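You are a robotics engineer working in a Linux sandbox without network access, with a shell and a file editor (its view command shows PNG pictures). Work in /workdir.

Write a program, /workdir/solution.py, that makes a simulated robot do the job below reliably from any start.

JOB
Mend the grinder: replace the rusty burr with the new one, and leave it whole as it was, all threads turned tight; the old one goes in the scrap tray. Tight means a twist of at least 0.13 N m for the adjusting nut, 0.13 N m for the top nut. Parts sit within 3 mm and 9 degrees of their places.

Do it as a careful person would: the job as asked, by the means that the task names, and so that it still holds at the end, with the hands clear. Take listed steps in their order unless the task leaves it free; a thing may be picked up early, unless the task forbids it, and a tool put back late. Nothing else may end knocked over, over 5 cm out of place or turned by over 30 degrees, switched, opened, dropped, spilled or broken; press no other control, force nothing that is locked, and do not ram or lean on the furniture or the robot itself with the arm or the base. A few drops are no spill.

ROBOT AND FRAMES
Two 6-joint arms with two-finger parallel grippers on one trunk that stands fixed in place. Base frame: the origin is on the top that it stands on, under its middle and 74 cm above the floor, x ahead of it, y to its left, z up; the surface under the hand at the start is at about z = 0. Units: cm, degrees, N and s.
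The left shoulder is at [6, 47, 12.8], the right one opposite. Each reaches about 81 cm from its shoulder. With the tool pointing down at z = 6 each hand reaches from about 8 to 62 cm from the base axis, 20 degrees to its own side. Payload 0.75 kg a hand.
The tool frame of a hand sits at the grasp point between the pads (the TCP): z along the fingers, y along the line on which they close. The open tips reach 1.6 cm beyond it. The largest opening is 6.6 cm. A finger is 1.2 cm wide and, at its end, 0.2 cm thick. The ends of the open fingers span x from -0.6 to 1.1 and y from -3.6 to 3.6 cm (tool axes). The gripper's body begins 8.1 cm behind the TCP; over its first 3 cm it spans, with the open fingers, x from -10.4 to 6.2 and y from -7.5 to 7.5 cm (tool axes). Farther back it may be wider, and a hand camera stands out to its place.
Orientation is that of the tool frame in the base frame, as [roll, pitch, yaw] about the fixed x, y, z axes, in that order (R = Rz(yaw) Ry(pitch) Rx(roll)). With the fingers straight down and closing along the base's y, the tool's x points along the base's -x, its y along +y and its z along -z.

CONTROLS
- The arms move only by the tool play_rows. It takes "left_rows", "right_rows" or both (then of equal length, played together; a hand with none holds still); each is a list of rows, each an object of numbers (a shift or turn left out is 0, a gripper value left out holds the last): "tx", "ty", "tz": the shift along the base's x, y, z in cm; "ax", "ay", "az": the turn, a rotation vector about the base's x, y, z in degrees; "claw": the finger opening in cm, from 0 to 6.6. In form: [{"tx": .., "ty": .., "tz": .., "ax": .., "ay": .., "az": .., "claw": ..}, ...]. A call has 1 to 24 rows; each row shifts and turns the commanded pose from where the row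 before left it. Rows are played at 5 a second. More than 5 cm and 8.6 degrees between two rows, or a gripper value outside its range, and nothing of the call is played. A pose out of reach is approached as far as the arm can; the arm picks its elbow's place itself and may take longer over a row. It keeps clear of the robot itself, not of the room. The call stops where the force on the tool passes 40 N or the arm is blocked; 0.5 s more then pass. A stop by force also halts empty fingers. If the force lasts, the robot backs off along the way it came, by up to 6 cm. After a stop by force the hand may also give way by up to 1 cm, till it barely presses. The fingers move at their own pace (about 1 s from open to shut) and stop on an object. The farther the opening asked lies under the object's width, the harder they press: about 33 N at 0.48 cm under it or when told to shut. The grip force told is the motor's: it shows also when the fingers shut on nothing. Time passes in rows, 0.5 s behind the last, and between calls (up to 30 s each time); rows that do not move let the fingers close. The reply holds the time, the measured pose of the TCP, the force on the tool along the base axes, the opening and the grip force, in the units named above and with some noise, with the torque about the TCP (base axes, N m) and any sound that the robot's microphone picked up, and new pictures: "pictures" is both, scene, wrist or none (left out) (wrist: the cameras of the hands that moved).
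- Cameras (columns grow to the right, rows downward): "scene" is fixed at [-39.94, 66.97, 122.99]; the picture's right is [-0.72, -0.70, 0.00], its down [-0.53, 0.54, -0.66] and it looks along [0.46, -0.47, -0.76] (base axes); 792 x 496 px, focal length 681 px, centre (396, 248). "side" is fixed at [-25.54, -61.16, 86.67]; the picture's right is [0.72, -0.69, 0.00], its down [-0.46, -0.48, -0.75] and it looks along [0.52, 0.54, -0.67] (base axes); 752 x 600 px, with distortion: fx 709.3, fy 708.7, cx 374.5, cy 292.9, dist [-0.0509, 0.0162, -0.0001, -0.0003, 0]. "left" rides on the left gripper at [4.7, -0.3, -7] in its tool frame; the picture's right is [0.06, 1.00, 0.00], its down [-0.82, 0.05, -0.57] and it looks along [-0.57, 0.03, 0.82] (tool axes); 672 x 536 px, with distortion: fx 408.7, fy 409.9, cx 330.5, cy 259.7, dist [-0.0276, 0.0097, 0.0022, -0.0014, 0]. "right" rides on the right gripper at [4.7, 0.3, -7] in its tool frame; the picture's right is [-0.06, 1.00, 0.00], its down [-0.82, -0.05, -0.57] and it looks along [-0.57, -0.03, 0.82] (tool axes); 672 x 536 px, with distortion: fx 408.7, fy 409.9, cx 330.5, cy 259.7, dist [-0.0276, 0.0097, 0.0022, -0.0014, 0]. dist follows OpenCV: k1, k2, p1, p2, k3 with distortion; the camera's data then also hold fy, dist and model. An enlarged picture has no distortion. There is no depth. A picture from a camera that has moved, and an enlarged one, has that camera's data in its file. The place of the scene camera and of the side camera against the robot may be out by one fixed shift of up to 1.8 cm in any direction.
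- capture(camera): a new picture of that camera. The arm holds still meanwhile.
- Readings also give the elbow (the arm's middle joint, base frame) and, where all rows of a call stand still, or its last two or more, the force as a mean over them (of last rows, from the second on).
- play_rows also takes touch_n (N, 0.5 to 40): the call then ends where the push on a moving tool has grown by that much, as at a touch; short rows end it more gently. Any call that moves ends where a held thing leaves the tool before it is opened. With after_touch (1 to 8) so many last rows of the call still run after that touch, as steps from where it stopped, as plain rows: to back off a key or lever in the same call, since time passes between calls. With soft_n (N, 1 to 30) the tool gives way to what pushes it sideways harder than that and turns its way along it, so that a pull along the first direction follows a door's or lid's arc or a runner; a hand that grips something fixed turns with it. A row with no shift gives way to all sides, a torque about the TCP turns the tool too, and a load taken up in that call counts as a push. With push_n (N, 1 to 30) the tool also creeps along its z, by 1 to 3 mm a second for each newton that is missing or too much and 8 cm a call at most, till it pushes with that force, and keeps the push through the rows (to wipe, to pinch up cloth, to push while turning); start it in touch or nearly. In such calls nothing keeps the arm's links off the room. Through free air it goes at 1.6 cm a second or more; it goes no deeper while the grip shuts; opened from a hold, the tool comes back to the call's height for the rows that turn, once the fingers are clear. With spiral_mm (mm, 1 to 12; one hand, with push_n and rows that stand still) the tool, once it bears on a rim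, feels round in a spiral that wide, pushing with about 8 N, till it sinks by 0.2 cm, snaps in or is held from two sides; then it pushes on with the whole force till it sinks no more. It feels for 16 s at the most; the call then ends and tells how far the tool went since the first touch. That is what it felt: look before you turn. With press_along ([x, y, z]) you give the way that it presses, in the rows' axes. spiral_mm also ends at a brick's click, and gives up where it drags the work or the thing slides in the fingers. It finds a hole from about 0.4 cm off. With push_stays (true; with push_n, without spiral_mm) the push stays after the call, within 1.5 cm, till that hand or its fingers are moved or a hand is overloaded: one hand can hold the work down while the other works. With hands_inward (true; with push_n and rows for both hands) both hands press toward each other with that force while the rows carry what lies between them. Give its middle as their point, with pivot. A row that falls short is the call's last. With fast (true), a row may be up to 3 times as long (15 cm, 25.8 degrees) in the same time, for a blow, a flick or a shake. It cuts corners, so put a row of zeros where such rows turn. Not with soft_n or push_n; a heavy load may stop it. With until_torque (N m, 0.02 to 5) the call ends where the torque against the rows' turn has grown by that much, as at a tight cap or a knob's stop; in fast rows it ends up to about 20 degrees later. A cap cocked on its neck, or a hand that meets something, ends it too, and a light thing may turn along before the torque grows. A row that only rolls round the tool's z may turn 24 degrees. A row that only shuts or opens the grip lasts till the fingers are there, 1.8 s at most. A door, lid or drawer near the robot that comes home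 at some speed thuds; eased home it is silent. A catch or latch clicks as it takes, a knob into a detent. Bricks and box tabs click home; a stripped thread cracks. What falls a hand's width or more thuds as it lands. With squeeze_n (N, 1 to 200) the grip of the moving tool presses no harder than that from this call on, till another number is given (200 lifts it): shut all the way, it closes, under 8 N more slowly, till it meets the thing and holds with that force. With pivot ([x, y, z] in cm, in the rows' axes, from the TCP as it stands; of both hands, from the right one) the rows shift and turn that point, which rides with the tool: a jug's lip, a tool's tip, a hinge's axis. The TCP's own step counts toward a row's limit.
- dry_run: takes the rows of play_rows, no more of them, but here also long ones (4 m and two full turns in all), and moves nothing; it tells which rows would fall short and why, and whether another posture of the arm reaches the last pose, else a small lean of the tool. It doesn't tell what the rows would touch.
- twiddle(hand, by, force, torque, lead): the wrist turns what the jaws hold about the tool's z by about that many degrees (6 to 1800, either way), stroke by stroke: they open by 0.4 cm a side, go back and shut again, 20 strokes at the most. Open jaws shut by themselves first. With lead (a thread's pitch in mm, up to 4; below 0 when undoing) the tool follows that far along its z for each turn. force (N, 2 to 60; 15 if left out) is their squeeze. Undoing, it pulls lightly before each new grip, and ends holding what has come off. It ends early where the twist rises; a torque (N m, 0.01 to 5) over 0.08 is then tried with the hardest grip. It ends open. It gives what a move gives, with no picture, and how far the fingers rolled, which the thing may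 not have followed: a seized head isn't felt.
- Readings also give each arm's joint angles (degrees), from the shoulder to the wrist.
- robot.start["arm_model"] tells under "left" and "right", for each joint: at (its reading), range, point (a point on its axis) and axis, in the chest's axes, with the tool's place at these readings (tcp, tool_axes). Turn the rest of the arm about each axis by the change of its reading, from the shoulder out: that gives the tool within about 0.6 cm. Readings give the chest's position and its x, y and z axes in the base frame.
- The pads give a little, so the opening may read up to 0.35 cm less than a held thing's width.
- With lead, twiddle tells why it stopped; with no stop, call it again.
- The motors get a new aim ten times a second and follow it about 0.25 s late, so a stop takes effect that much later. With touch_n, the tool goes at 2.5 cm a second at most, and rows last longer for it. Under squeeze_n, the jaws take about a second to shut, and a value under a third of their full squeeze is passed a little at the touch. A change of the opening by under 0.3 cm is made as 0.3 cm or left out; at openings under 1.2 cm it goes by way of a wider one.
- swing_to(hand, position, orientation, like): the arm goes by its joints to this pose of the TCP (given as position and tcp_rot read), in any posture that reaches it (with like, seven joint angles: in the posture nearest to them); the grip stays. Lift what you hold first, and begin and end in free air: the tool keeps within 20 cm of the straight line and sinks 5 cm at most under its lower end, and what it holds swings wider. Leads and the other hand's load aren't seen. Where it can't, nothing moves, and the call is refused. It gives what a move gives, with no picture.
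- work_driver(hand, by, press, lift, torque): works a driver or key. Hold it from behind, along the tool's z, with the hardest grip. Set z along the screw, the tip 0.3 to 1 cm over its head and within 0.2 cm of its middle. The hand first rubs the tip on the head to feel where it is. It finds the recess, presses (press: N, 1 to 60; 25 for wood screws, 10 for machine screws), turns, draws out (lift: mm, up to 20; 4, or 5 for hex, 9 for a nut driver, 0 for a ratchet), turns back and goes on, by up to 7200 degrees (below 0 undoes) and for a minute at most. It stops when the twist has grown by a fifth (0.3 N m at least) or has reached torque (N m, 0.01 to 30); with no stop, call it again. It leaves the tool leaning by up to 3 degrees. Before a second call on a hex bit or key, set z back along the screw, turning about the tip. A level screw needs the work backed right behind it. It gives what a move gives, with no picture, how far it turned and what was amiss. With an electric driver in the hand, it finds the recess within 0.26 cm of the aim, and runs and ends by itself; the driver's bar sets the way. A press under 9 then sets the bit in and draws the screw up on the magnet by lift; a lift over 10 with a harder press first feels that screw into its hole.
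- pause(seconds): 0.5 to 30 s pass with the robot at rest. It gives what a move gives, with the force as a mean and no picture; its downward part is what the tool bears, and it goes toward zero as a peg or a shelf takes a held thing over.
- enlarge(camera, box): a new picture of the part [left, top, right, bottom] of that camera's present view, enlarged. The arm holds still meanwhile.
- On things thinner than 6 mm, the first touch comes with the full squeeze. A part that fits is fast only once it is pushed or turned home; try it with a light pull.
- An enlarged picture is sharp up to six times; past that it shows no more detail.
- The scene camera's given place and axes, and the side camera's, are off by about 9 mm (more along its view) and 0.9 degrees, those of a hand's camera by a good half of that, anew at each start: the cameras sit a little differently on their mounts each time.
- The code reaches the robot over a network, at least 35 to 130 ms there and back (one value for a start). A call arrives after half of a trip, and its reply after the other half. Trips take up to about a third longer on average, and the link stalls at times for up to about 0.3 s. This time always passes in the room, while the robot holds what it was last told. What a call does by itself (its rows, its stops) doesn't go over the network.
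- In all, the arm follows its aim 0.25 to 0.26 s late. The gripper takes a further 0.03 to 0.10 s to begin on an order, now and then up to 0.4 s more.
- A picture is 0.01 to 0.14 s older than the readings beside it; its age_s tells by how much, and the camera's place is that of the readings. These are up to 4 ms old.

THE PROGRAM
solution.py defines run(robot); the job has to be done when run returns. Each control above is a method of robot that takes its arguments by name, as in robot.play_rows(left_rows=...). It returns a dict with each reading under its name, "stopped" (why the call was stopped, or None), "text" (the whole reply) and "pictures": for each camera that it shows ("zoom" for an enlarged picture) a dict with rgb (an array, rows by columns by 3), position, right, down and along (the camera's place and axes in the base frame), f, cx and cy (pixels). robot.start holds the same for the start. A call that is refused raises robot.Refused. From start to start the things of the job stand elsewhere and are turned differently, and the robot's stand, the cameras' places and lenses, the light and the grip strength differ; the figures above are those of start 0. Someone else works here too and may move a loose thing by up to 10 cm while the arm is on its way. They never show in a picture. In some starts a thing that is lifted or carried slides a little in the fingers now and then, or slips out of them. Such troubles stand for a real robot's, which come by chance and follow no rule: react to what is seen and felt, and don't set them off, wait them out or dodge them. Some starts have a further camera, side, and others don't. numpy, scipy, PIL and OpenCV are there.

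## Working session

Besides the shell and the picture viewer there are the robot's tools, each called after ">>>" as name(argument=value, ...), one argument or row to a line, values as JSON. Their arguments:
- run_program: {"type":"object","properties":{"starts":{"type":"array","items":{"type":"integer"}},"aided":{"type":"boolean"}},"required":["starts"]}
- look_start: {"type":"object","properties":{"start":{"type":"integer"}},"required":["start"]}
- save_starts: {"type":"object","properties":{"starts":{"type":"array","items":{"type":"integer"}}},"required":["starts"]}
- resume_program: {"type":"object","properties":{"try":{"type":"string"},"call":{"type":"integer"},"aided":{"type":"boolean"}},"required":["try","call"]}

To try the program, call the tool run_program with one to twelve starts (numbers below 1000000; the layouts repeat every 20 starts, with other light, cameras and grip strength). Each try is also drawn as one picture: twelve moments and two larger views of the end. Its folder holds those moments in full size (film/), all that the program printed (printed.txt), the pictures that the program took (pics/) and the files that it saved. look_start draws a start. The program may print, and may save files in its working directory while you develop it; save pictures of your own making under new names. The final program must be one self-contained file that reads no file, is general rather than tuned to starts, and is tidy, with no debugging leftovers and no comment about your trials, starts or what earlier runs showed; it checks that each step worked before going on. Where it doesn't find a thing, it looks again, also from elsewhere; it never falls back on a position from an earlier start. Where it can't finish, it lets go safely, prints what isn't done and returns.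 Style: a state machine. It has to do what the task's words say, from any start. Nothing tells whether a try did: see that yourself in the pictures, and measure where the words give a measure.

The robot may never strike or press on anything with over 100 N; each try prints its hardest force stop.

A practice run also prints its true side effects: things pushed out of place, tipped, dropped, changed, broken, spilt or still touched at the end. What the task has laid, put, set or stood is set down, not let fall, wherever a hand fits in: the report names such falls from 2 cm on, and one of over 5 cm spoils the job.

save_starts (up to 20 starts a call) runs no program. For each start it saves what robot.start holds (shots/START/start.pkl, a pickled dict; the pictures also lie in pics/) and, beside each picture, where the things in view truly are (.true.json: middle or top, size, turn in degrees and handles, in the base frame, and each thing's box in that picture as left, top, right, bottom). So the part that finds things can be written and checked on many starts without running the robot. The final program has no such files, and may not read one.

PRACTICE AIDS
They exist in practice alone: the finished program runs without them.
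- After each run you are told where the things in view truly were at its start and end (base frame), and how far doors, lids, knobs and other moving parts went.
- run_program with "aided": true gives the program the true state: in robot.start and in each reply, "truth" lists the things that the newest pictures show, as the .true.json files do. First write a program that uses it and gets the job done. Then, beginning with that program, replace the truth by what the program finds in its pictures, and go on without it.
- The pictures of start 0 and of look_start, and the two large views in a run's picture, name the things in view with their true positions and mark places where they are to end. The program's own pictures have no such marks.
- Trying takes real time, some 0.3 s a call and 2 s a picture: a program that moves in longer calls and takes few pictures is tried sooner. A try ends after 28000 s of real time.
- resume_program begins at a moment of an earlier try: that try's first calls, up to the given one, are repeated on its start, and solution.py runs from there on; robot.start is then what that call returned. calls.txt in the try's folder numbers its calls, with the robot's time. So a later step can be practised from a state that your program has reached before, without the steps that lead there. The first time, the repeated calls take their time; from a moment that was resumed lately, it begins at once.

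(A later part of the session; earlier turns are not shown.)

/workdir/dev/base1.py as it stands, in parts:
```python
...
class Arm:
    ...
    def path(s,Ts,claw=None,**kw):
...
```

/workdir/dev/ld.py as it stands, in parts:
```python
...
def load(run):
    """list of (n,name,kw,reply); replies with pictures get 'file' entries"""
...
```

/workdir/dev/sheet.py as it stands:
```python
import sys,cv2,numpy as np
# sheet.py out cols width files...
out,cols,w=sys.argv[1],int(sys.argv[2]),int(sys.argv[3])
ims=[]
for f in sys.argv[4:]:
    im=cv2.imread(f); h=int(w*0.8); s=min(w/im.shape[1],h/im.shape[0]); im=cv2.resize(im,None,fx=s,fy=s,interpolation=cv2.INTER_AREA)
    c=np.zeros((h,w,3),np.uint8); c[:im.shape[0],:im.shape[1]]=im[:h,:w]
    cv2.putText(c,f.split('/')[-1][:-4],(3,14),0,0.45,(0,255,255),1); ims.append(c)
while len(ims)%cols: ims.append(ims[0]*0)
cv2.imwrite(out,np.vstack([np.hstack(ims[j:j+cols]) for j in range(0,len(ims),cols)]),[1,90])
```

>>> run_program(
  starts=[0,14,8,13,4,9,1,6],
  aided=true,
)

```text
start 0: the program ran to its end; ended at 60 s after 44 calls; force stops 0; side effects: none; picture: runs/021_start0/film.png
truly, at the start (base frame, cm): grinder middle [15.9, 7.7, 9.3], turned -92.0 degrees; burr middle [11.8, -3.3, 1.8], turned 29.0 degrees; hopper cover middle [16.2, 7.6, 12.2], turned -92.0 degrees; locking collar middle [16.2, 7.6, 15.5], turned -92.0 degrees; grinder crank middle [16.0, 3.4, 17.9], turned -92.0 degrees; adjusting nut middle [16.2, 7.6, 14.6], turned -92.0 degrees; top nut middle [16.2, 7.6, 18.4], turned -92.0 degrees; boxmill scrap top [14.9, -13.3, 0.4], turned -94.0 degrees; leaflet middle [35.8, 32.9, 13.3], turned -87.0 degrees
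truly, at the end (base frame, cm): grinder middle [15.9, 7.7, 9.3], turned -92.0 degrees; burr middle [11.8, -3.3, 1.8], turned 29.0 degrees; hopper cover middle [16.2, 7.6, 12.2], turned -92.0 degrees; locking collar middle [16.2, 7.6, 15.5], turned -92.0 degrees; grinder crank middle [16.0, 3.4, 17.9], turned -92.0 degrees; adjusting nut middle [16.2, 7.6, 14.6], turned -92.0 degrees; top nut middle [16.2, 7.6, 18.4], turned -92.0 degrees; boxmill scrap top [14.9, -13.3, 0.4], turned -94.0 degrees; leaflet middle [35.8, 32.9, 13.3], turned -87.0 degrees
[2.8, 2.8, 0.9], 'yaw': -92.0, 'tilt': 0, 'foot_top_z': [15.1, 16.0]}, {'name': 'grinder crank', 'centre': [16.0, 3.4, 17.9], 'size': [11.1, 2.6, 3.9], 'yaw': -92.0, 'tilt': 0, 'foot_top_z': [16.0, 19.9]}, {'name': 'adjusting nut', 'centre': [16.2, 7.6, 14.6], 'size': [4.2, 4.2, 1.1], 'yaw': -92.0, 'tilt': 0, 'foot_top_z': [14.0, 15.1]}, {'name': 'top nut', 'centre': [16.2, 7.6, 18.4], 'size': [2.5, 2.5, 2.0], 'yaw': -92.0, 'tilt': 0, 'foot_top_z': [17.4, 19.4]}, {'name': 'boxmill scrap', 'top': [14.9, -13.3, 0.4], 'size': [10.4, 10.4], 'yaw': -94.0}, {'name': 'leaflet', 'centre': [35.8, 32.9, 13.3], 'size': [42.0, 19.3, 26.5], 'yaw': -87.0, 'tilt': 0, 'foot_top_z': [0.0, 26.5]}, {'name': 'scrap tray', 'centre': [14.9, -13.3, 1.1], 'size': [11.0, 11.0, 2.2], 'yaw': -94.0, 'tilt': 0, 'foot_top_z': [0.0, 2.2]}], 'real': 0.13551807403564453}
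90 {'stopped': None, 'text': 'every row is in reach', 'every row is in reach': '', 'truth': [{'name': 'grinder', 'centre': [15.9, 7.7, 9.3], 'size': [13.6, 14.2, 18.6], 'yaw': -92.0, 'tilt': 0, 'foot_top_z': [0.0, 18.6]}, {'name': 'burr', 'centre': [11.8, -3.3, 1.8], 'size': [3.5, 3.5, 3.6], 'yaw': 29.0, 'tilt': 0, 'foot_top_z': [0.0, 3.6]}, {'name': 'hopper cover', 'centre': [16.2, 7.6, 12.2], 'size': [10.0, 10.0, 3.7], 'yaw': -92.0, 'tilt': 0, 'foot_top_z': [10.3, 14.0]}, {'name': 'locking collar', 'centre': [16.2, 7.6, 15.5], 'size': [2.8, 2.8, 0.9], 'yaw': -92.0, 'tilt': 0, 'foot_top_z': [15.1, 16.0]}, {'name': 'grinder crank', 'centre': [16.0, 3.4, 17.9], 'size': [11.1, 2.6, 3.9], 'yaw': -92.0, 'tilt': 0, 'foot_top_z': [16.0, 19.9]}, {'name': 'adjusting nut', 'centre': [16.2, 7.6, 14.6], 'size': [4.2, 4.2, 1.1], 'yaw': -92.0, 'tilt': 0, 'foot_top_z': [14.0, 15.1]}, {'name': 'top nut', 'centre': [16.2, 7.6, 18.4], 'size': [2.5, 2.5, 2.0], 'yaw': -92.0, 'tilt': 0, 'foot_top_z': [17.4, 19.4]}, {'name': 'boxmill scrap', 'top': [14.9, -13.3, 0.4], 'size': [10.4, 10.4], 'yaw': -94.0}, {'name': 'leaflet', 'centre': [35.8, 32.9, 13.3], 'size': [42.0, 19.3, 26.5], 'yaw': -87.0, 'tilt': 0, 'foot_top_z': [0.0, 26.5]}, {'name': 'scrap tray', 'centre': [14.9, -13.3, 1.1], 'size': [11.0, 11.0, 2.2], 'yaw': -94.0, 'tilt': 0, 'foot_top_z': [0.0, 2.2]}], 'real': 0.13566207885742188}
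boxmill scrap t 51.6 p [ 14.2899999  -16.330001    26.23000653] face 74.7 tilt 0.5 F [0.8 4.2 1.1] M [0.02 0.02 0.01] w 6.6 0.1 
rest t 60.4 p [ 27.80996801 -44.94000477  31.00003048] face -0.2 tilt 0.2 F [-1.5  0.7 -2.1] M [ 0.05 -0.08  0.  ] w 6.6 0.1

start 14: the program ran to its end; ended at 57 s after 45 calls; force stops 0; side effects: none; picture: runs/021_start14/film.png
truly, at the start (base frame, cm): grinder middle [21.7, 15.0, 9.3], turned -53.0 degrees; burr middle [8.3, -1.8, 1.8], turned 14.0 degrees; hopper cover middle [21.9, 15.2, 12.2], turned -53.0 degrees; locking collar middle [21.9, 15.2, 15.5], turned -53.0 degrees; grinder crank middle [24.5, 11.8, 17.9], turned -53.0 degrees; adjusting nut middle [21.9, 15.2, 14.6], turned -53.0 degrees; top nut middle [21.9, 15.2, 18.4], turned -53.0 degrees; boxmill scrap top [22.4, -4.9, 0.4], turned 117.0 degrees; leaflet middle [52.2, 25.6, 13.3], turned -100.0 degrees
truly, at the end (base frame, cm): grinder middle [21.7, 15.0, 9.3], turned -53.0 degrees; burr middle [8.3, -1.8, 1.8], turned 14.0 degrees; hopper cover middle [21.9, 15.2, 12.2], turned -53.0 degrees; locking collar middle [21.9, 15.2, 15.5], turned -53.0 degrees; grinder crank middle [24.5, 11.8, 17.9], turned -53.0 degrees; adjusting nut middle [21.9, 15.2, 14.6], turned -53.0 degrees; top nut middle [21.9, 15.2, 18.4], turned -53.0 degrees; boxmill scrap top [22.4, -4.9, 0.4], turned 117.0 degrees; leaflet middle [52.2, 25.6, 13.3], turned -100.0 degrees
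, 'yaw': -53.0, 'tilt': 0, 'foot_top_z': [14.0, 15.1]}, {'name': 'top nut', 'centre': [21.9, 15.2, 18.4], 'size': [2.5, 2.5, 2.0], 'yaw': -53.0, 'tilt': 0, 'foot_top_z': [17.4, 19.4]}, {'name': 'boxmill scrap', 'top': [22.4, -4.9, 0.4], 'size': [10.4, 10.4], 'yaw': 117.0}, {'name': 'scrap tray', 'centre': [22.4, -4.9, 1.1], 'size': [11.0, 11.0, 2.2], 'yaw': 117.0, 'tilt': 0, 'foot_top_z': [0.0, 2.2]}, {'name': 'leaflet', 'centre': [52.2, 25.6, 13.3], 'size': [42.0, 19.3, 26.5], 'yaw': -100.0, 'tilt': 0, 'foot_top_z': [0.0, 26.5]}], 'real': 0.25473856925964355}
90 {'stopped': None, 'text': "right hand would fall short: row 2 (row 2: the arm would meet the robot's body; short by 3.5 cm and 0.0 degrees; no clear posture reaches the last pose from here)", 'right hand would fall short': "row 2 (row 2: the arm would meet the robot's body; short by 3.5 cm and 0.0 degrees; no clear posture reaches the last pose from here)", 'truth': [{'name': 'grinder', 'centre': [21.7, 15.0, 9.3], 'size': [13.6, 14.2, 18.6], 'yaw': -53.0, 'tilt': 0, 'foot_top_z': [0.0, 18.6]}, {'name': 'burr', 'centre': [8.3, -1.8, 1.8], 'size': [3.5, 3.5, 3.6], 'yaw': 14.0, 'tilt': 0, 'foot_top_z': [0.0, 3.6]}, {'name': 'hopper cover', 'centre': [21.9, 15.2, 12.2], 'size': [10.0, 10.0, 3.7], 'yaw': -53.0, 'tilt': 0, 'foot_top_z': [10.3, 14.0]}, {'name': 'locking collar', 'centre': [21.9, 15.2, 15.5], 'size': [2.8, 2.8, 0.9], 'yaw': -53.0, 'tilt': 0, 'foot_top_z': [15.1, 16.0]}, {'name': 'grinder crank', 'centre': [24.5, 11.8, 17.9], 'size': [11.1, 2.6, 3.9], 'yaw': -53.0, 'tilt': 0, 'foot_top_z': [16.0, 19.9]}, {'name': 'adjusting nut', 'centre': [21.9, 15.2, 14.6], 'size': [4.2, 4.2, 1.1], 'yaw': -53.0, 'tilt': 0, 'foot_top_z': [14.0, 15.1]}, {'name': 'top nut', 'centre': [21.9, 15.2, 18.4], 'size': [2.5, 2.5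, 2.0], 'yaw': -53.0, 'tilt': 0, 'foot_top_z': [17.4, 19.4]}, {'name': 'boxmill scrap', 'top': [22.4, -4.9, 0.4], 'size': [10.4, 10.4], 'yaw': 117.0}, {'name': 'scrap tray', 'centre': [22.4, -4.9, 1.1], 'size': [11.0, 11.0, 2.2], 'yaw': 117.0, 'tilt': 0, 'foot_top_z': [0.0, 2.2]}, {'name': 'leaflet', 'centre': [52.2, 25.6, 13.3], 'size': [42.0, 19.3, 26.5], 'yaw': -100.0, 'tilt': 0, 'foot_top_z': [0.0, 26.5]}], 'real': 0.18487167358398438}
boxmill scrap t 48.0 p [21.49000034 -8.04002956 25.84000026] face 68.2 tilt 0.3 F [-1.1 -3.4 -1.6] M [0.08 0.   0.02] w 6.6 0.0 
rest t 56.9 p [ 28.02999075 -45.03000704  31.12999696] face -0.2 tilt 0.9 F [-2.1 -0.7 -3.5] M [ 0.07 -0.11  0.01] w 6.6 0.0

start 8: the program ran to its end; ended at 49 s after 38 calls; force stops 0; side effects: none; picture: runs/021_start8/film.png
truly, at the start (base frame, cm): grinder middle [34.2, -3.6, 9.3], turned -94.0 degrees; burr middle [24.2, -15.9, 1.8], turned 143.0 degrees; hopper cover middle [34.5, -3.6, 12.2], turned -94.0 degrees; locking collar middle [34.5, -3.6, 15.5], turned -94.0 degrees; grinder crank middle [34.2, -7.8, 17.9], turned -94.0 degrees; adjusting nut middle [34.5, -3.6, 14.6], turned -94.0 degrees; top nut middle [34.5, -3.6, 18.4], turned -94.0 degrees; boxmill scrap top [35.0, -20.0, 0.4], turned -90.0 degrees; scrap tray middle [35.0, -20.0, 1.1], turned -90.0 degrees; leaflet middle [56.6, 40.6, 13.3], turned -81.0 degrees
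truly, at the end (base frame, cm): grinder middle [34.2, -3.6, 9.3], turned -94.0 degrees; burr middle [24.2, -15.9, 1.8], turned 143.0 degrees; hopper cover middle [34.5, -3.6, 12.2], turned -94.0 degrees; locking collar middle [34.5, -3.6, 15.5], turned -94.0 degrees; grinder crank middle [34.2, -7.8, 17.9], turned -94.0 degrees; adjusting nut middle [34.5, -3.6, 14.6], turned -94.0 degrees; top nut middle [34.5, -3.6, 18.4], turned -94.0 degrees; boxmill scrap top [35.0, -20.0, 0.4], turned -90.0 degrees; leaflet middle [56.6, 40.6, 13.3], turned -81.0 degrees; scrap tray middle [35.0, -20.0, 1.1], turned -90.0 degrees
0.0, 0.4], 'size': [10.4, 10.4], 'yaw': -90.0}, {'name': 'scrap tray', 'centre': [35.0, -20.0, 1.1], 'size': [11.0, 11.0, 2.2], 'yaw': -90.0, 'tilt': 0, 'foot_top_z': [0.0, 2.2]}, {'name': 'leaflet', 'centre': [56.6, 40.6, 13.3], 'size': [42.0, 19.3, 26.5], 'yaw': -81.0, 'tilt': 0, 'foot_top_z': [0.0, 26.5]}], 'real': 0.09467720985412598}
90 {'stopped': None, 'text': 'every row is in reach', 'every row is in reach': '', 'truth': [{'name': 'grinder', 'centre': [34.2, -3.6, 9.3], 'size': [13.6, 14.2, 18.6], 'yaw': -94.0, 'tilt': 0, 'foot_top_z': [0.0, 18.6]}, {'name': 'burr', 'centre': [24.2, -15.9, 1.8], 'size': [3.5, 3.5, 3.6], 'yaw': 143.0, 'tilt': 0, 'foot_top_z': [0.0, 3.6]}, {'name': 'hopper cover', 'centre': [34.5, -3.6, 12.2], 'size': [10.0, 10.0, 3.7], 'yaw': -94.0, 'tilt': 0, 'foot_top_z': [10.3, 14.0]}, {'name': 'locking collar', 'centre': [34.5, -3.6, 15.5], 'size': [2.8, 2.8, 0.9], 'yaw': -94.0, 'tilt': 0, 'foot_top_z': [15.1, 16.0]}, {'name': 'grinder crank', 'centre': [34.2, -7.8, 17.9], 'size': [11.1, 2.6, 3.9], 'yaw': -94.0, 'tilt': 0, 'foot_top_z': [16.0, 19.9]}, {'name': 'adjusting nut', 'centre': [34.5, -3.6, 14.6], 'size': [4.2, 4.2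, 1.1], 'yaw': -94.0, 'tilt': 0, 'foot_top_z': [14.0, 15.1]}, {'name': 'top nut', 'centre': [34.5, -3.6, 18.4], 'size': [2.5, 2.5, 2.0], 'yaw': -94.0, 'tilt': 0, 'foot_top_z': [17.4, 19.4]}, {'name': 'boxmill scrap', 'top': [35.0, -20.0, 0.4], 'size': [10.4, 10.4], 'yaw': -90.0}, {'name': 'scrap tray', 'centre': [35.0, -20.0, 1.1], 'size': [11.0, 11.0, 2.2], 'yaw': -90.0, 'tilt': 0, 'foot_top_z': [0.0, 2.2]}, {'name': 'leaflet', 'centre': [56.6, 40.6, 13.3], 'size': [42.0, 19.3, 26.5], 'yaw': -81.0, 'tilt': 0, 'foot_top_z': [0.0, 26.5]}], 'real': 0.10352802276611328}
boxmill scrap t 34.6 p [ 32.64997015 -22.20999791  25.8800104 ] face 42.5 tilt 0.7 F [-2.4 -2.1 -2. ] M [ 0.03 -0.04  0.  ] w 6.59 0.1 
rest t 36.8 p [ 27.86998329 -45.13998879  31.25001379] face -0.2 tilt 0.4 F [1.2 0.2 1. ] M [ 0.03 -0.14 -0.01] w 6.59 0.1 
cal t 40.0 p [29.60999381  5.68007245 28.26995133] face -60.6 tilt 0.3 F [-2.3  7.  -4.1] M [ 0.01 -0.06 -0.01] w 6.59 0.0 
cal t 42.1 p [34.54997966  3.83000627 25.6600249 ] face -103.9 tilt 6.5 F [ 1.5 -1.9  1.9] M [ 0.06  0.11 -0.02] w 6.59 0.1 
cal t 45.6 p [28.08998212  0.51001457 25.92999675] face -17.1 tilt 5.9 F [-1.9  4.5 -2. ] M [-0.02  0.02 -0.03] w 6.59 0.1 
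rest t 49.2 p [27.66997902 44.93000715 30.45999444] face -0.3 tilt 0.3 F [ 0.2  0.3 -3.1] M [-0.05 -0.07  0.03] w 6.59 0.1

start 13: the program ran to its end; ended at 66 s after 44 calls; force stops 0; side effects: none; picture: runs/021_start13/film.png
truly, at the start (base frame, cm): grinder middle [13.7, -11.7, 9.3], turned -82.0 degrees; burr middle [39.1, -13.9, 1.8], turned 168.0 degrees; hopper cover middle [14.0, -11.7, 12.2], turned -82.0 degrees; locking collar middle [14.0, -11.7, 15.5], turned -82.0 degrees; grinder crank middle [14.6, -15.9, 17.9], turned -82.0 degrees; adjusting nut middle [14.0, -11.7, 14.6], turned -82.0 degrees; top nut middle [14.0, -11.7, 18.4], turned -82.0 degrees; boxmill scrap top [29.1, -27.0, 0.4], turned -88.0 degrees; scrap tray middle [29.1, -27.0, 1.1], turned -88.0 degrees; leaflet middle [51.7, 21.3, 13.3], turned -78.0 degrees
truly, at the end (base frame, cm): grinder middle [13.7, -11.7, 9.3], turned -82.0 degrees; burr middle [39.1, -13.9, 1.8], turned 168.0 degrees; hopper cover middle [14.0, -11.7, 12.2], turned -82.0 degrees; locking collar middle [14.0, -11.7, 15.5], turned -82.0 degrees; grinder crank middle [14.6, -15.9, 17.9], turned -82.0 degrees; adjusting nut middle [14.0, -11.7, 14.6], turned -82.0 degrees; top nut middle [14.0, -11.7, 18.4], turned -82.0 degrees; boxmill scrap top [29.1, -27.0, 0.4], turned -88.0 degrees; scrap tray middle [29.1, -27.0, 1.1], turned -88.0 degrees; leaflet middle [51.7, 21.3, 13.3], turned -78.0 degrees
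survey t 4.7 p [12.82003454 24.06004139 29.65003685] face -130.2 tilt 1.3 F [-0.1  2.1 -1.5] M [ 0.06  0.   -0.01] w 6.6 0.0 
survey t 6.4 p [12.92999699 23.8599972  29.6700322 ] face -60.1 tilt 1.4 F [-0.8  1.6 -1.1] M [0.07 0.08 0.  ] w 6.6 0.0 
survey t 8.2 p [13.00994356 23.62999665 29.56999218] face 9.6 tilt 1.8 F [-0.8  2.2 -2.3] M [-0.03 -0.04 -0.04] w 6.6 0.0 
survey t 15.1 p [ 12.900003   -24.12002308  30.15002731] face 130.1 tilt 0.5 F [0.4 1.9 2.5] M [-0.14  0.1  -0.01] w 6.6 0.0 
survey t 16.9 p [ 12.91999014 -24.14001572  30.07999873] face 60.2 tilt 0.7 F [-0.3 -0.9 -0.2] M [-0.04  0.09  0.03] w 6.6 0.1 
survey t 18.6 p [ 12.90999627 -24.11001082  30.04000358] face -9.6 tilt 0.7 F [0.1 0.4 0.2] M [ 0.06 -0.08  0.  ] w 6.6 0.1 
cal t 24.8 p [ 12.29002248 -19.39002104  28.6399789 ] face 77.3 tilt 0.9 F [-0.2 -2.5 -1.6] M [-0.16  0.02  0.  ] w 6.6 0.1 
cal t 28.0 p [  8.93998092 -12.22004788  25.72999607] face 7.2 tilt 0.4 F [-0.1 -2.6 -2. ] M [-0.1   0.05  0.01] w 6.6 0.1 
cal t 33.4 p [ 18.4299998  -14.35000091  25.7800009 ] face 147.0 tilt 0.7 F [ 0.1 -3.8 -1.7] M [ 0.05 -0.03 -0.01] w 6.6 0.1 
burr t 38.1 p [ 37.08999549 -15.72000503  25.66000326] face 45.3 tilt 0.6 F [-3.7 -4.2 -3.7] M [ 0.11 -0.06  0.04] w 6.6 0.0 
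boxmill scrap t 45.6 p [ 27.00994631 -28.84005101  26.11000499] face 40.6 tilt 0.4 F [2.2 2.8 1.3] M [ 0.13 -0.1   0.01] w 6.6 0.1 
rest t 53.1 p [ 28.12999711 -45.14998209  30.92002342] face -0.3 tilt 0.5 F [-0.2  0.8 -2.5] M [ 0.05 -0.13  0.04] w 6.6 0.0 
cal t 56.9 p [11.93998904 -0.11998593 28.14998761] face -82.5 tilt 1.0 F [-1.9  6.3 -5. ] M [-0.02 -0.01 -0.02] w 6.6 0.1 
cal t 58.8 p [16.47997001 -3.19993907 25.31996663] face -119.8 tilt 4.5 F [-1.8  7.8 -2.7] M [0.13 0.01 0.05] w 6.6 0.0 
cal t 62.0 p [ 9.77999986 -4.14994197 25.79999177] face -44.7 tilt 5.5 F [ 0.2  3.2 -2.6] M [-0.04 -0.08 -0.02] w 6.6 0.0 
rest t 66.3 p [27.81998863 45.26004488 30.6599796 ] face 0.4 tilt 0.7 F [-2.7  0.7 -3.7] M [-0.01 -0.1   0.  ] w 6.6 0.1

start 4: the program ran to its end; ended at 58 s after 44 calls; force stops 0; side effects: none; picture: runs/021_start4/film.png
truly, at the start (base frame, cm): grinder middle [21.2, 11.1, 9.3], turned -152.0 degrees; burr middle [9.1, -4.2, 1.8], turned -40.0 degrees; hopper cover middle [21.3, 10.9, 12.2], turned -152.0 degrees; locking collar middle [21.3, 10.9, 15.5], turned -152.0 degrees; grinder crank middle [17.5, 8.9, 17.9], turned -152.0 degrees; adjusting nut middle [21.3, 10.9, 14.6], turned -152.0 degrees; top nut middle [21.3, 10.9, 18.4], turned -152.0 degrees; boxmill scrap top [16.9, -16.1, 0.4], turned -171.0 degrees; leaflet middle [47.9, 35.2, 13.3], turned -97.0 degrees
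truly, at the end (base frame, cm): grinder middle [21.2, 11.1, 9.3], turned -152.0 degrees; burr middle [9.1, -4.2, 1.8], turned -40.0 degrees; hopper cover middle [21.3, 10.9, 12.2], turned -152.0 degrees; locking collar middle [21.3, 10.9, 15.5], turned -152.0 degrees; grinder crank middle [17.5, 8.9, 17.9], turned -152.0 degrees; adjusting nut middle [21.3, 10.9, 14.6], turned -152.0 degrees; top nut middle [21.3, 10.9, 18.4], turned -152.0 degrees; boxmill scrap top [16.9, -16.1, 0.4], turned -171.0 degrees; leaflet middle [47.9, 35.2, 13.3], turned -97.0 degrees; scrap tray middle [16.9, -16.1, 1.1], turned -171.0 degrees
, 'tilt': 0, 'foot_top_z': [14.0, 15.1]}, {'name': 'top nut', 'centre': [21.3, 10.9, 18.4], 'size': [2.5, 2.5, 2.0], 'yaw': -152.0, 'tilt': 0, 'foot_top_z': [17.4, 19.4]}, {'name': 'boxmill scrap', 'top': [16.9, -16.1, 0.4], 'size': [10.4, 10.4], 'yaw': -171.0}, {'name': 'scrap tray', 'centre': [16.9, -16.1, 1.1], 'size': [11.0, 11.0, 2.2], 'yaw': -171.0, 'tilt': 0, 'foot_top_z': [0.0, 2.2]}, {'name': 'leaflet', 'centre': [47.9, 35.2, 13.3], 'size': [42.0, 19.3, 26.5], 'yaw': -97.0, 'tilt': 0, 'foot_top_z': [0.0, 26.5]}], 'real': 0.1370863914489746}
90 {'stopped': None, 'text': "right hand would fall short: row 2 (row 2: the arm would meet the robot's body; short by 0.4 cm and 0.0 degrees; another posture of the arm reaches the last pose)", 'right hand would fall short': "row 2 (row 2: the arm would meet the robot's body; short by 0.4 cm and 0.0 degrees; another posture of the arm reaches the last pose)", 'truth': [{'name': 'grinder', 'centre': [21.2, 11.1, 9.3], 'size': [13.6, 14.2, 18.6], 'yaw': -152.0, 'tilt': 0, 'foot_top_z': [0.0, 18.6]}, {'name': 'burr', 'centre': [9.1, -4.2, 1.8], 'size': [3.5, 3.5, 3.6], 'yaw': -40.0, 'tilt': 0, 'foot_top_z':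 [0.0, 3.6]}, {'name': 'hopper cover', 'centre': [21.3, 10.9, 12.2], 'size': [10.0, 10.0, 3.7], 'yaw': -152.0, 'tilt': 0, 'foot_top_z': [10.3, 14.0]}, {'name': 'locking collar', 'centre': [21.3, 10.9, 15.5], 'size': [2.8, 2.8, 0.9], 'yaw': -152.0, 'tilt': 0, 'foot_top_z': [15.1, 16.0]}, {'name': 'grinder crank', 'centre': [17.5, 8.9, 17.9], 'size': [11.1, 2.6, 3.9], 'yaw': -152.0, 'tilt': 0, 'foot_top_z': [16.0, 19.9]}, {'name': 'adjusting nut', 'centre': [21.3, 10.9, 14.6], 'size': [4.2, 4.2, 1.1], 'yaw': -152.0, 'tilt': 0, 'foot_top_z': [14.0, 15.1]}, {'name': 'top nut', 'centre': [21.3, 10.9, 18.4], 'size': [2.5, 2.5, 2.0], 'yaw': -152.0, 'tilt': 0, 'foot_top_z': [17.4, 19.4]}, {'name': 'boxmill scrap', 'top': [16.9, -16.1, 0.4], 'size': [10.4, 10.4], 'yaw': -171.0}, {'name': 'scrap tray', 'centre': [16.9, -16.1, 1.1], 'size': [11.0, 11.0, 2.2], 'yaw': -171.0, 'tilt': 0, 'foot_top_z': [0.0, 2.2]}, {'name': 'leaflet', 'centre': [47.9, 35.2, 13.3], 'size': [42.0, 19.3, 26.5], 'yaw': -97.0, 'tilt': 0, 'foot_top_z': [0.0, 26.5]}], 'real': 0.17149662971496582}
boxmill scrap t 49.1 p [ 16.05000209 -19.16000697  26.09000184] face 70.5 tilt 0.6 F [0.1 4.3 2.9] M [-0.1   0.   -0.03] w 6.6 0.0 
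rest t 57.7 p [ 28.0199819  -45.16000779  31.03001478] face 0.1 tilt 0.4 F [-1.5  0.9 -2.8] M [ 0.04 -0.08  0.02] w 6.6 0.1

start 9: the program ran to its end; ended at 60 s after 44 calls; force stops 0; side effects: none; picture: runs/021_start9/film.png
truly, at the start (base frame, cm): grinder middle [18.9, 16.6, 9.3], turned -135.0 degrees; burr middle [30.0, -8.0, 1.8], turned 172.0 degrees; hopper cover middle [19.1, 16.4, 12.2], turned -135.0 degrees; locking collar middle [19.1, 16.4, 15.5], turned -135.0 degrees; grinder crank middle [16.1, 13.3, 17.9], turned -135.0 degrees; adjusting nut middle [19.1, 16.4, 14.6], turned -135.0 degrees; top nut middle [19.1, 16.4, 18.4], turned -135.0 degrees; boxmill scrap top [25.0, -20.0, 0.4], turned -90.0 degrees; leaflet middle [46.0, 25.9, 13.3], turned -97.0 degrees; scrap tray middle [25.0, -20.0, 1.1], turned -90.0 degrees
truly, at the end (base frame, cm): grinder middle [18.9, 16.6, 9.3], turned -135.0 degrees; burr middle [30.0, -8.0, 1.8], turned 172.0 degrees; hopper cover middle [19.1, 16.4, 12.2], turned -135.0 degrees; locking collar middle [19.1, 16.4, 15.5], turned -135.0 degrees; grinder crank middle [16.1, 13.3, 17.9], turned -135.0 degrees; adjusting nut middle [19.1, 16.4, 14.6], turned -135.0 degrees; top nut middle [19.1, 16.4, 18.4], turned -135.0 degrees; boxmill scrap top [25.0, -20.0, 0.4], turned -90.0 degrees; leaflet middle [46.0, 25.9, 13.3], turned -97.0 degrees; scrap tray middle [25.0, -20.0, 1.1], turned -90.0 degrees
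survey t 6.9 p [12.99999623 24.12003159 30.11000522] face -130.1 tilt 0.7 F [ 1.8 -1.9  1.7] M [0.08 0.08 0.04] w 6.6 0.1 
survey t 8.6 p [13.0000305  24.09003007 30.08999161] face -60.4 tilt 0.7 F [ 0.1 -0.1  0.3] M [-0.06 -0.05  0.  ] w 6.6 0.1 
survey t 10.2 p [12.97999333 24.05001472 30.09001106] face 9.9 tilt 0.6 F [-1.1 -0.1  0.5] M [-0.03  0.01  0.  ] w 6.6 0.0 
survey t 14.9 p [ 12.8099902  -23.94000234  29.66000198] face 129.9 tilt 1.1 F [ 0.1 -2.9 -2.8] M [-0.14  0.07  0.  ] w 6.6 0.0 
survey t 16.6 p [ 12.85999492 -23.69001002  29.6100251 ] face 60.2 tilt 1.5 F [ 0.1 -1.2 -2.4] M [ 0.14 -0.05 -0.04] w 6.6 0.0 
survey t 18.3 p [ 12.87998669 -23.55000305  29.58998648] face -9.6 tilt 1.9 F [-1.  -1.2 -2. ] M [ 0.01 -0.05 -0.02] w 6.6 0.2 
cal t 24.4 p [15.80999755 23.59001319 28.7700286 ] face -66.9 tilt 0.6 F [0.4 1.1 1.7] M [0.09 0.08 0.02] w 6.6 0.0 
cal t 27.6 p [22.93996851 20.02999073 25.62998098] face -136.6 tilt 0.9 F [-1.   2.2 -1.5] M [ 0.08  0.05 -0.01] w 6.6 0.0 
cal t 32.9 p [13.95999194 15.94001603 26.05000613] face 2.9 tilt 0.6 F [-0.5  2.9 -1.8] M [ 0.14 -0.02 -0.02] w 6.6 0.1 
rest t 35.8 p [28.08996347 45.30001177 31.17000788] face 0.3 tilt 0.4 F [-1.6  0.4 -3.8] M [ 0.02 -0.1   0.09] w 6.6 0.0 
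cal t 39.6 p [15.16997404 -0.42004253 28.09997593] face 78.5 tilt 0.9 F [-2.  -8.  -4.9] M [ 0.08 -0.05  0.  ] w 6.6 0.0 
cal t 41.1 p [14.40001186  2.98998128 25.58999642] face 54.5 tilt 3.1 F [-0.2 -4.5 -0.9] M [-0.15  0.   -0.01] w 6.6 0.0 
cal t 43.4 p [18.2999938   2.18999766 25.38000215] face 101.9 tilt 2.9 F [ 0.1  1.  -1.5] M [ 0.13 -0.05 -0.04] w 6.6 0.0 
burr t 45.3 p [ 28.56997808 -10.63004478  26.47004402] face 58.1 tilt 1.0 F [3.8 5.2 3.5] M [-0.11  0.09  0.02] w 6.6 0.1 
boxmill scrap t 52.5 p [ 23.52999238 -22.14000777  25.83999939] face 54.4 tilt 0.2 F [1.5 3.1 1.8] M [-0.09  0.06  0.05] w 6.6 0.2 
rest t 60.4 p [ 28.17997442 -45.15001292  31.00001463] face -0.4 tilt 0.4 F [-3.2 -0.3 -3.9] M [-0.04 -0.11 -0.05] w 6.6 0.1

start 1: the program ran to its end; ended at 59 s after 43 calls; force stops 0; side effects: none; picture: runs/021_start1/film.png
truly, at the start (base frame, cm): grinder middle [29.5, 10.5, 9.3], turned -43.0 degrees; burr middle [33.4, -6.4, 1.8], turned -171.0 degrees; hopper cover middle [29.7, 10.7, 12.2], turned -43.0 degrees; locking collar middle [29.7, 10.7, 15.5], turned -43.0 degrees; grinder crank middle [32.8, 7.8, 17.9], turned -43.0 degrees; adjusting nut middle [29.7, 10.7, 14.6], turned -43.0 degrees; top nut middle [29.7, 10.7, 18.4], turned -43.0 degrees; boxmill scrap top [35.0, -20.0, 0.4], turned -90.0 degrees; leaflet middle [55.3, 27.4, 13.3], turned -100.0 degrees; scrap tray middle [35.0, -20.0, 1.1], turned -90.0 degrees
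truly, at the end (base frame, cm): grinder middle [29.5, 10.5, 9.3], turned -43.0 degrees; burr middle [33.4, -6.4, 1.8], turned -171.0 degrees; hopper cover middle [29.7, 10.7, 12.2], turned -43.0 degrees; locking collar middle [29.7, 10.7, 15.5], turned -43.0 degrees; grinder crank middle [32.8, 7.8, 17.9], turned -43.0 degrees; adjusting nut middle [29.7, 10.7, 14.6], turned -43.0 degrees; top nut middle [29.7, 10.7, 18.4], turned -43.0 degrees; boxmill scrap top [35.0, -20.0, 0.4], turned -90.0 degrees; leaflet middle [55.3, 27.4, 13.3], turned -100.0 degrees; scrap tray middle [35.0, -20.0, 1.1], turned -90.0 degrees
survey t 4.5 p [12.98000498 24.14999995 30.21000914] face -130.0 tilt 0.7 F [ 1.4 -3.1  2.5] M [ 0.11  0.05 -0.02] w 6.59 0.0 
survey t 6.2 p [12.9200096  24.11003969 30.20001601] face -60.4 tilt 0.6 F [-1.1 -1.1  1.4] M [ 0.04 -0.02  0.  ] w 6.59 0.2 
survey t 7.9 p [12.93992519 24.06002418 30.20003878] face 9.5 tilt 0.5 F [ 0.7 -0.8  0. ] M [-0.08 -0.01  0.  ] w 6.59 0.1 
survey t 12.6 p [ 12.81000058 -23.9499882   29.87002188] face 130.4 tilt 1.5 F [-0.3 -1.8 -2.3] M [-0.07  0.06 -0.02] w 6.59 0.0 
survey t 14.3 p [ 12.85002185 -23.74002944  29.79003142] face 60.4 tilt 1.5 F [-0.7 -2.7 -2.4] M [-0.06 -0.03 -0.01] w 6.59 0.0 
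survey t 16.0 p [ 12.86003489 -23.5900193   29.69000493] face -9.3 tilt 1.6 F [-0.5 -2.1 -2.9] M [-0.08 -0.04 -0.02] w 6.59 0.1 
cal t 22.2 p [25.24997866 17.44003772 28.52999806] face -56.2 tilt 0.6 F [-1.7  4.1 -2.7] M [-0.07 -0.03  0.01] w 6.59 0.0 
cal t 25.3 p [32.76997345 14.75002133 25.90000293] face -127.3 tilt 0.5 F [-3.8  4.3 -2.6] M [ 0.03  0.03 -0.01] w 6.59 0.1 
cal t 30.4 p [24.89000859  9.59000551 25.92000748] face 12.9 tilt 0.4 F [-1.2  1.7 -1.5] M [ 0.02 -0.04  0.  ] w 6.59 0.0 
rest t 33.6 p [27.99999503 45.12000942 31.25002995] face -0.0 tilt 0.9 F [ 0.5 -0.7 -1.8] M [ 0.01 -0.09  0.03] w 6.59 0.1 
cal t 37.0 p [23.8599895  -2.91001488 28.16000729] face 68.2 tilt 0.9 F [-3.6 -7.7 -5.9] M [ 0.04 -0.07  0.02] w 6.59 0.1 
cal t 38.9 p [23.10999156  0.93998022 25.32999221] face 39.2 tilt 3.5 F [-2.4 -7.1 -4.4] M [ 0.07 -0.05  0.  ] w 6.59 0.1 
cal t 41.5 p [27.4599952  -1.10002327 25.92001713] face 96.2 tilt 3.8 F [-1.6 -3.2 -3.3] M [ 0.08 -0.04 -0.03] w 6.59 0.1 
burr t 43.5 p [32.08995809 -8.89003427 25.999988  ] face 55.5 tilt 0.5 F [4.5 6.1 2.6] M [ 0.07 -0.06  0.03] w 6.59 0.1 
boxmill scrap t 50.7 p [ 32.7899924  -21.98999802  26.22000709] face 42.7 tilt 0.5 F [3.6 3.  2.3] M [-0.04  0.08  0.  ] w 6.59 0.0 
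rest t 58.8 p [ 28.05998047 -44.84000014  31.66001003] face -0.4 tilt 0.7 F [ 0.7  0.  -1. ] M [-0.05 -0.09 -0.02] w 6.59 0.1

start 6: the program ran to its end; ended at 63 s after 43 calls; force stops 0; side effects: none; picture: runs/021_start6/film.png
truly, at the start (base frame, cm): grinder middle [26.0, 5.3, 9.3], turned -78.0 degrees; burr middle [19.4, -29.6, 1.8], turned 109.0 degrees; hopper cover middle [26.3, 5.4, 12.2], turned -78.0 degrees; locking collar middle [26.3, 5.4, 15.5], turned -78.0 degrees; grinder crank middle [27.2, 1.2, 17.9], turned -78.0 degrees; adjusting nut middle [26.3, 5.4, 14.6], turned -78.0 degrees; top nut middle [26.3, 5.4, 18.4], turned -78.0 degrees; boxmill scrap top [31.4, -12.1, 0.4], turned -166.0 degrees; leaflet middle [54.7, 21.2, 13.3], turned -86.0 degrees; scrap tray middle [31.4, -12.1, 1.1], turned -166.0 degrees
truly, at the end (base frame, cm): grinder middle [26.0, 5.3, 9.3], turned -78.0 degrees; burr middle [19.4, -29.6, 1.8], turned 109.0 degrees; hopper cover middle [26.3, 5.4, 12.2], turned -78.0 degrees; locking collar middle [26.3, 5.4, 15.5], turned -78.0 degrees; grinder crank middle [27.2, 1.2, 17.9], turned -78.0 degrees; adjusting nut middle [26.3, 5.4, 14.6], turned -78.0 degrees; top nut middle [26.3, 5.4, 18.4], turned -78.0 degrees; boxmill scrap top [31.4, -12.1, 0.4], turned -166.0 degrees; leaflet middle [54.7, 21.2, 13.3], turned -86.0 degrees; scrap tray middle [31.4, -12.1, 1.1], turned -166.0 degrees
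survey t 4.1 p [12.84996255 24.01001295 30.30001474] face -130.4 tilt 0.9 F [ 0.5 -2.5  1.6] M [ 0.1   0.02 -0.01] w 6.59 0.1 
survey t 5.8 p [12.79999608 24.01004199 30.28996876] face -60.3 tilt 0.9 F [ 0.3 -0.3  0. ] M [ 0.04  0.03 -0.03] w 6.59 0.0 
survey t 7.5 p [12.70001746 23.98001387 30.30998018] face 9.4 tilt 0.8 F [ 0.3 -2.3  1.9] M [ 0.1   0.03 -0.01] w 6.59 0.0 
survey t 12.2 p [ 12.88997433 -23.89005569  29.85002833] face 130.3 tilt 1.1 F [-0.4 -2.6 -2.2] M [-0.07  0.08 -0.01] w 6.59 0.0 
survey t 13.8 p [ 12.98998299 -23.78001598  29.7900145 ] face 60.2 tilt 1.2 F [ 1.1 -0.9 -0.9] M [-0.09  0.01 -0.06] w 6.59 0.0 
survey t 15.6 p [ 13.07999035 -23.67000532  29.75999961] face -9.7 tilt 1.4 F [-0.3 -0.7 -0.4] M [-0.08  0.01  0.  ] w 6.59 0.0 
cal t 21.7 p [23.04996769 12.71001416 28.61001123] face -63.8 tilt 0.6 F [-2.1  4.1 -3. ] M [-0.12  0.    0.  ] w 6.59 0.0 
cal t 24.6 p [29.79999498  9.20001712 25.82999326] face -133.8 tilt 0.8 F [-3.1  5.6 -3.4] M [-0.12 -0.03  0.01] w 6.59 0.1 
cal t 29.7 p [21.65001601  4.91005085 26.11999294] face 6.0 tilt 0.5 F [-1.4  4.7 -2.4] M [-0.06 -0.03  0.02] w 6.59 0.1 
rest t 33.2 p [27.79997327 44.88000984 31.16999146] face -0.2 tilt 0.4 F [-2.2 -0.3 -3.5] M [-0.03 -0.14 -0.03] w 6.59 0.1 
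cal t 36.8 p [23.08998045 -2.80003866 28.22997313] face 68.6 tilt 0.8 F [-2.6 -6.9 -4.4] M [ 0.03 -0.04  0.  ] w 6.59 0.0 
cal t 39.3 p [20.98998131  3.74996733 25.31998038] face 12.3 tilt 8.7 F [0.3 1.4 2. ] M [-0.09 -0.04 -0.01] w 6.59 0.0 
cal t 43.6 p [29.18996168  0.11993546 25.67995891] face 125.2 tilt 8.7 F [2.3 4.1 2.6] M [-0.08 -0.02 -0.03] w 6.59 0.1 
burr t 46.8 p [ 17.32999435 -32.15999891  26.06001187] face 52.5 tilt 0.9 F [1.2 2.5 1.2] M [ 0.08 -0.03  0.03] w 6.59 0.0 
boxmill scrap t 54.6 p [ 29.86997719 -14.5400231   25.06000921] face 54.1 tilt 1.4 F [-2.2 -4.5 -1.7] M [ 0.14  0.   -0.03] w 6.59 0.1 
rest t 63.0 p [ 27.84999437 -45.20000274  30.95000256] face -0.1 tilt 0.3 F [ 0.7  0.5 -1.5] M [-0.01 -0.12  0.01] w 6.59 0.0
```

```bash
cd /workdir
cd dev; python - <<'E'
from ld import *
for s in (0,14,8,13,4,9,1,6):
    L=load(f'/workdir/runs/021_start{s}'); print(s,round(sum(x[3].get('real',0) for x in L)),[(r['text'].split('short by')[1][:8] if 'short by' in r['text'] else 'ok') for n,name,kw,r in L if name=='dry_run'], [os.path.basename(p['file'])[:5] for n,name,kw,r in L[1:] for p in r['pictures'].values()])
E
cd ..; python dev/sheet.py v/a.jpg 4 480 $(ls runs/021_start0/pics/0*.png | grep -v /000_) runs/021_start6/pics/03[0-9]*.png
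```

```text
0 64 ['ok', 'ok', 'ok', 'ok', 'ok', 'ok', 'ok'] ['002_l', '005_l', '007_l', '010_r', '012_r', '014_r', '018_l', '021_l', '024_l', '028_r', '030_r', '033_r', '035_r', '045_r', '047_r', '048_z', '050_r']
14 61 [' 20.3 cm', ' 1.3 cm ', 'ok', 'ok', ' 0.8 cm ', ' 3.4 cm ', ' 3.5 cm '] ['004_l', '006_l', '008_l', '011_r', '013_r', '015_r', '019_l', '022_l', '025_l', '029_r', '031_r', '033_r', '036_r', '045_r', '047_r', '048_z', '051_r']
8 53 ['ok', 'ok', 'ok', 'ok', 'ok', 'ok', 'ok'] ['002_l', '005_l', '007_l', '010_r', '012_r', '014_r', '018_r', '021_r', '024_r', '026_r', '035_r', '039_l', '042_l', '044_l']
13 71 [] ['002_l', '005_l', '007_l', '011_r', '013_r', '015_r', '019_r', '022_r', '025_r', '027_r', '030_r', '031_z', '033_r', '037_r', '039_r', '040_z', '042_r', '048_l', '050_l', '053_l']
4 60 ['ok', 'ok', 'ok', 'ok', 'ok', 'ok', ' 0.4 cm '] ['003_l', '005_l', '007_l', '010_r', '012_r', '014_r', '018_l', '021_l', '024_l', '028_r', '030_r', '033_r', '035_r', '044_r', '047_r', '048_z', '050_r']
9 65 [] ['004_l', '006_l', '008_l', '011_r', '013_r', '015_r', '019_l', '022_l', '025_l', '029_r', '031_r', '033_r', '036_r', '038_r', '039_z', '041_r', '045_r', '047_r', '048_z', '050_r']
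1 63 [] ['002_l', '005_l', '007_l', '010_r', '012_r', '014_r', '018_l', '021_l', '024_l', '028_r', '030_r', '032_r', '035_r', '037_r', '038_z', '040_r', '044_r', '046_r', '047_z', '049_r']
6 66 [] ['002_l', '005_l', '007_l', '010_r', '012_r', '014_r', '018_l', '021_l', '024_l', '028_r', '030_r', '033_r', '035_r', '037_r', '038_z', '041_r', '044_r', '047_r', '048_z', '050_r']
```

View /workdir/v/a.jpg

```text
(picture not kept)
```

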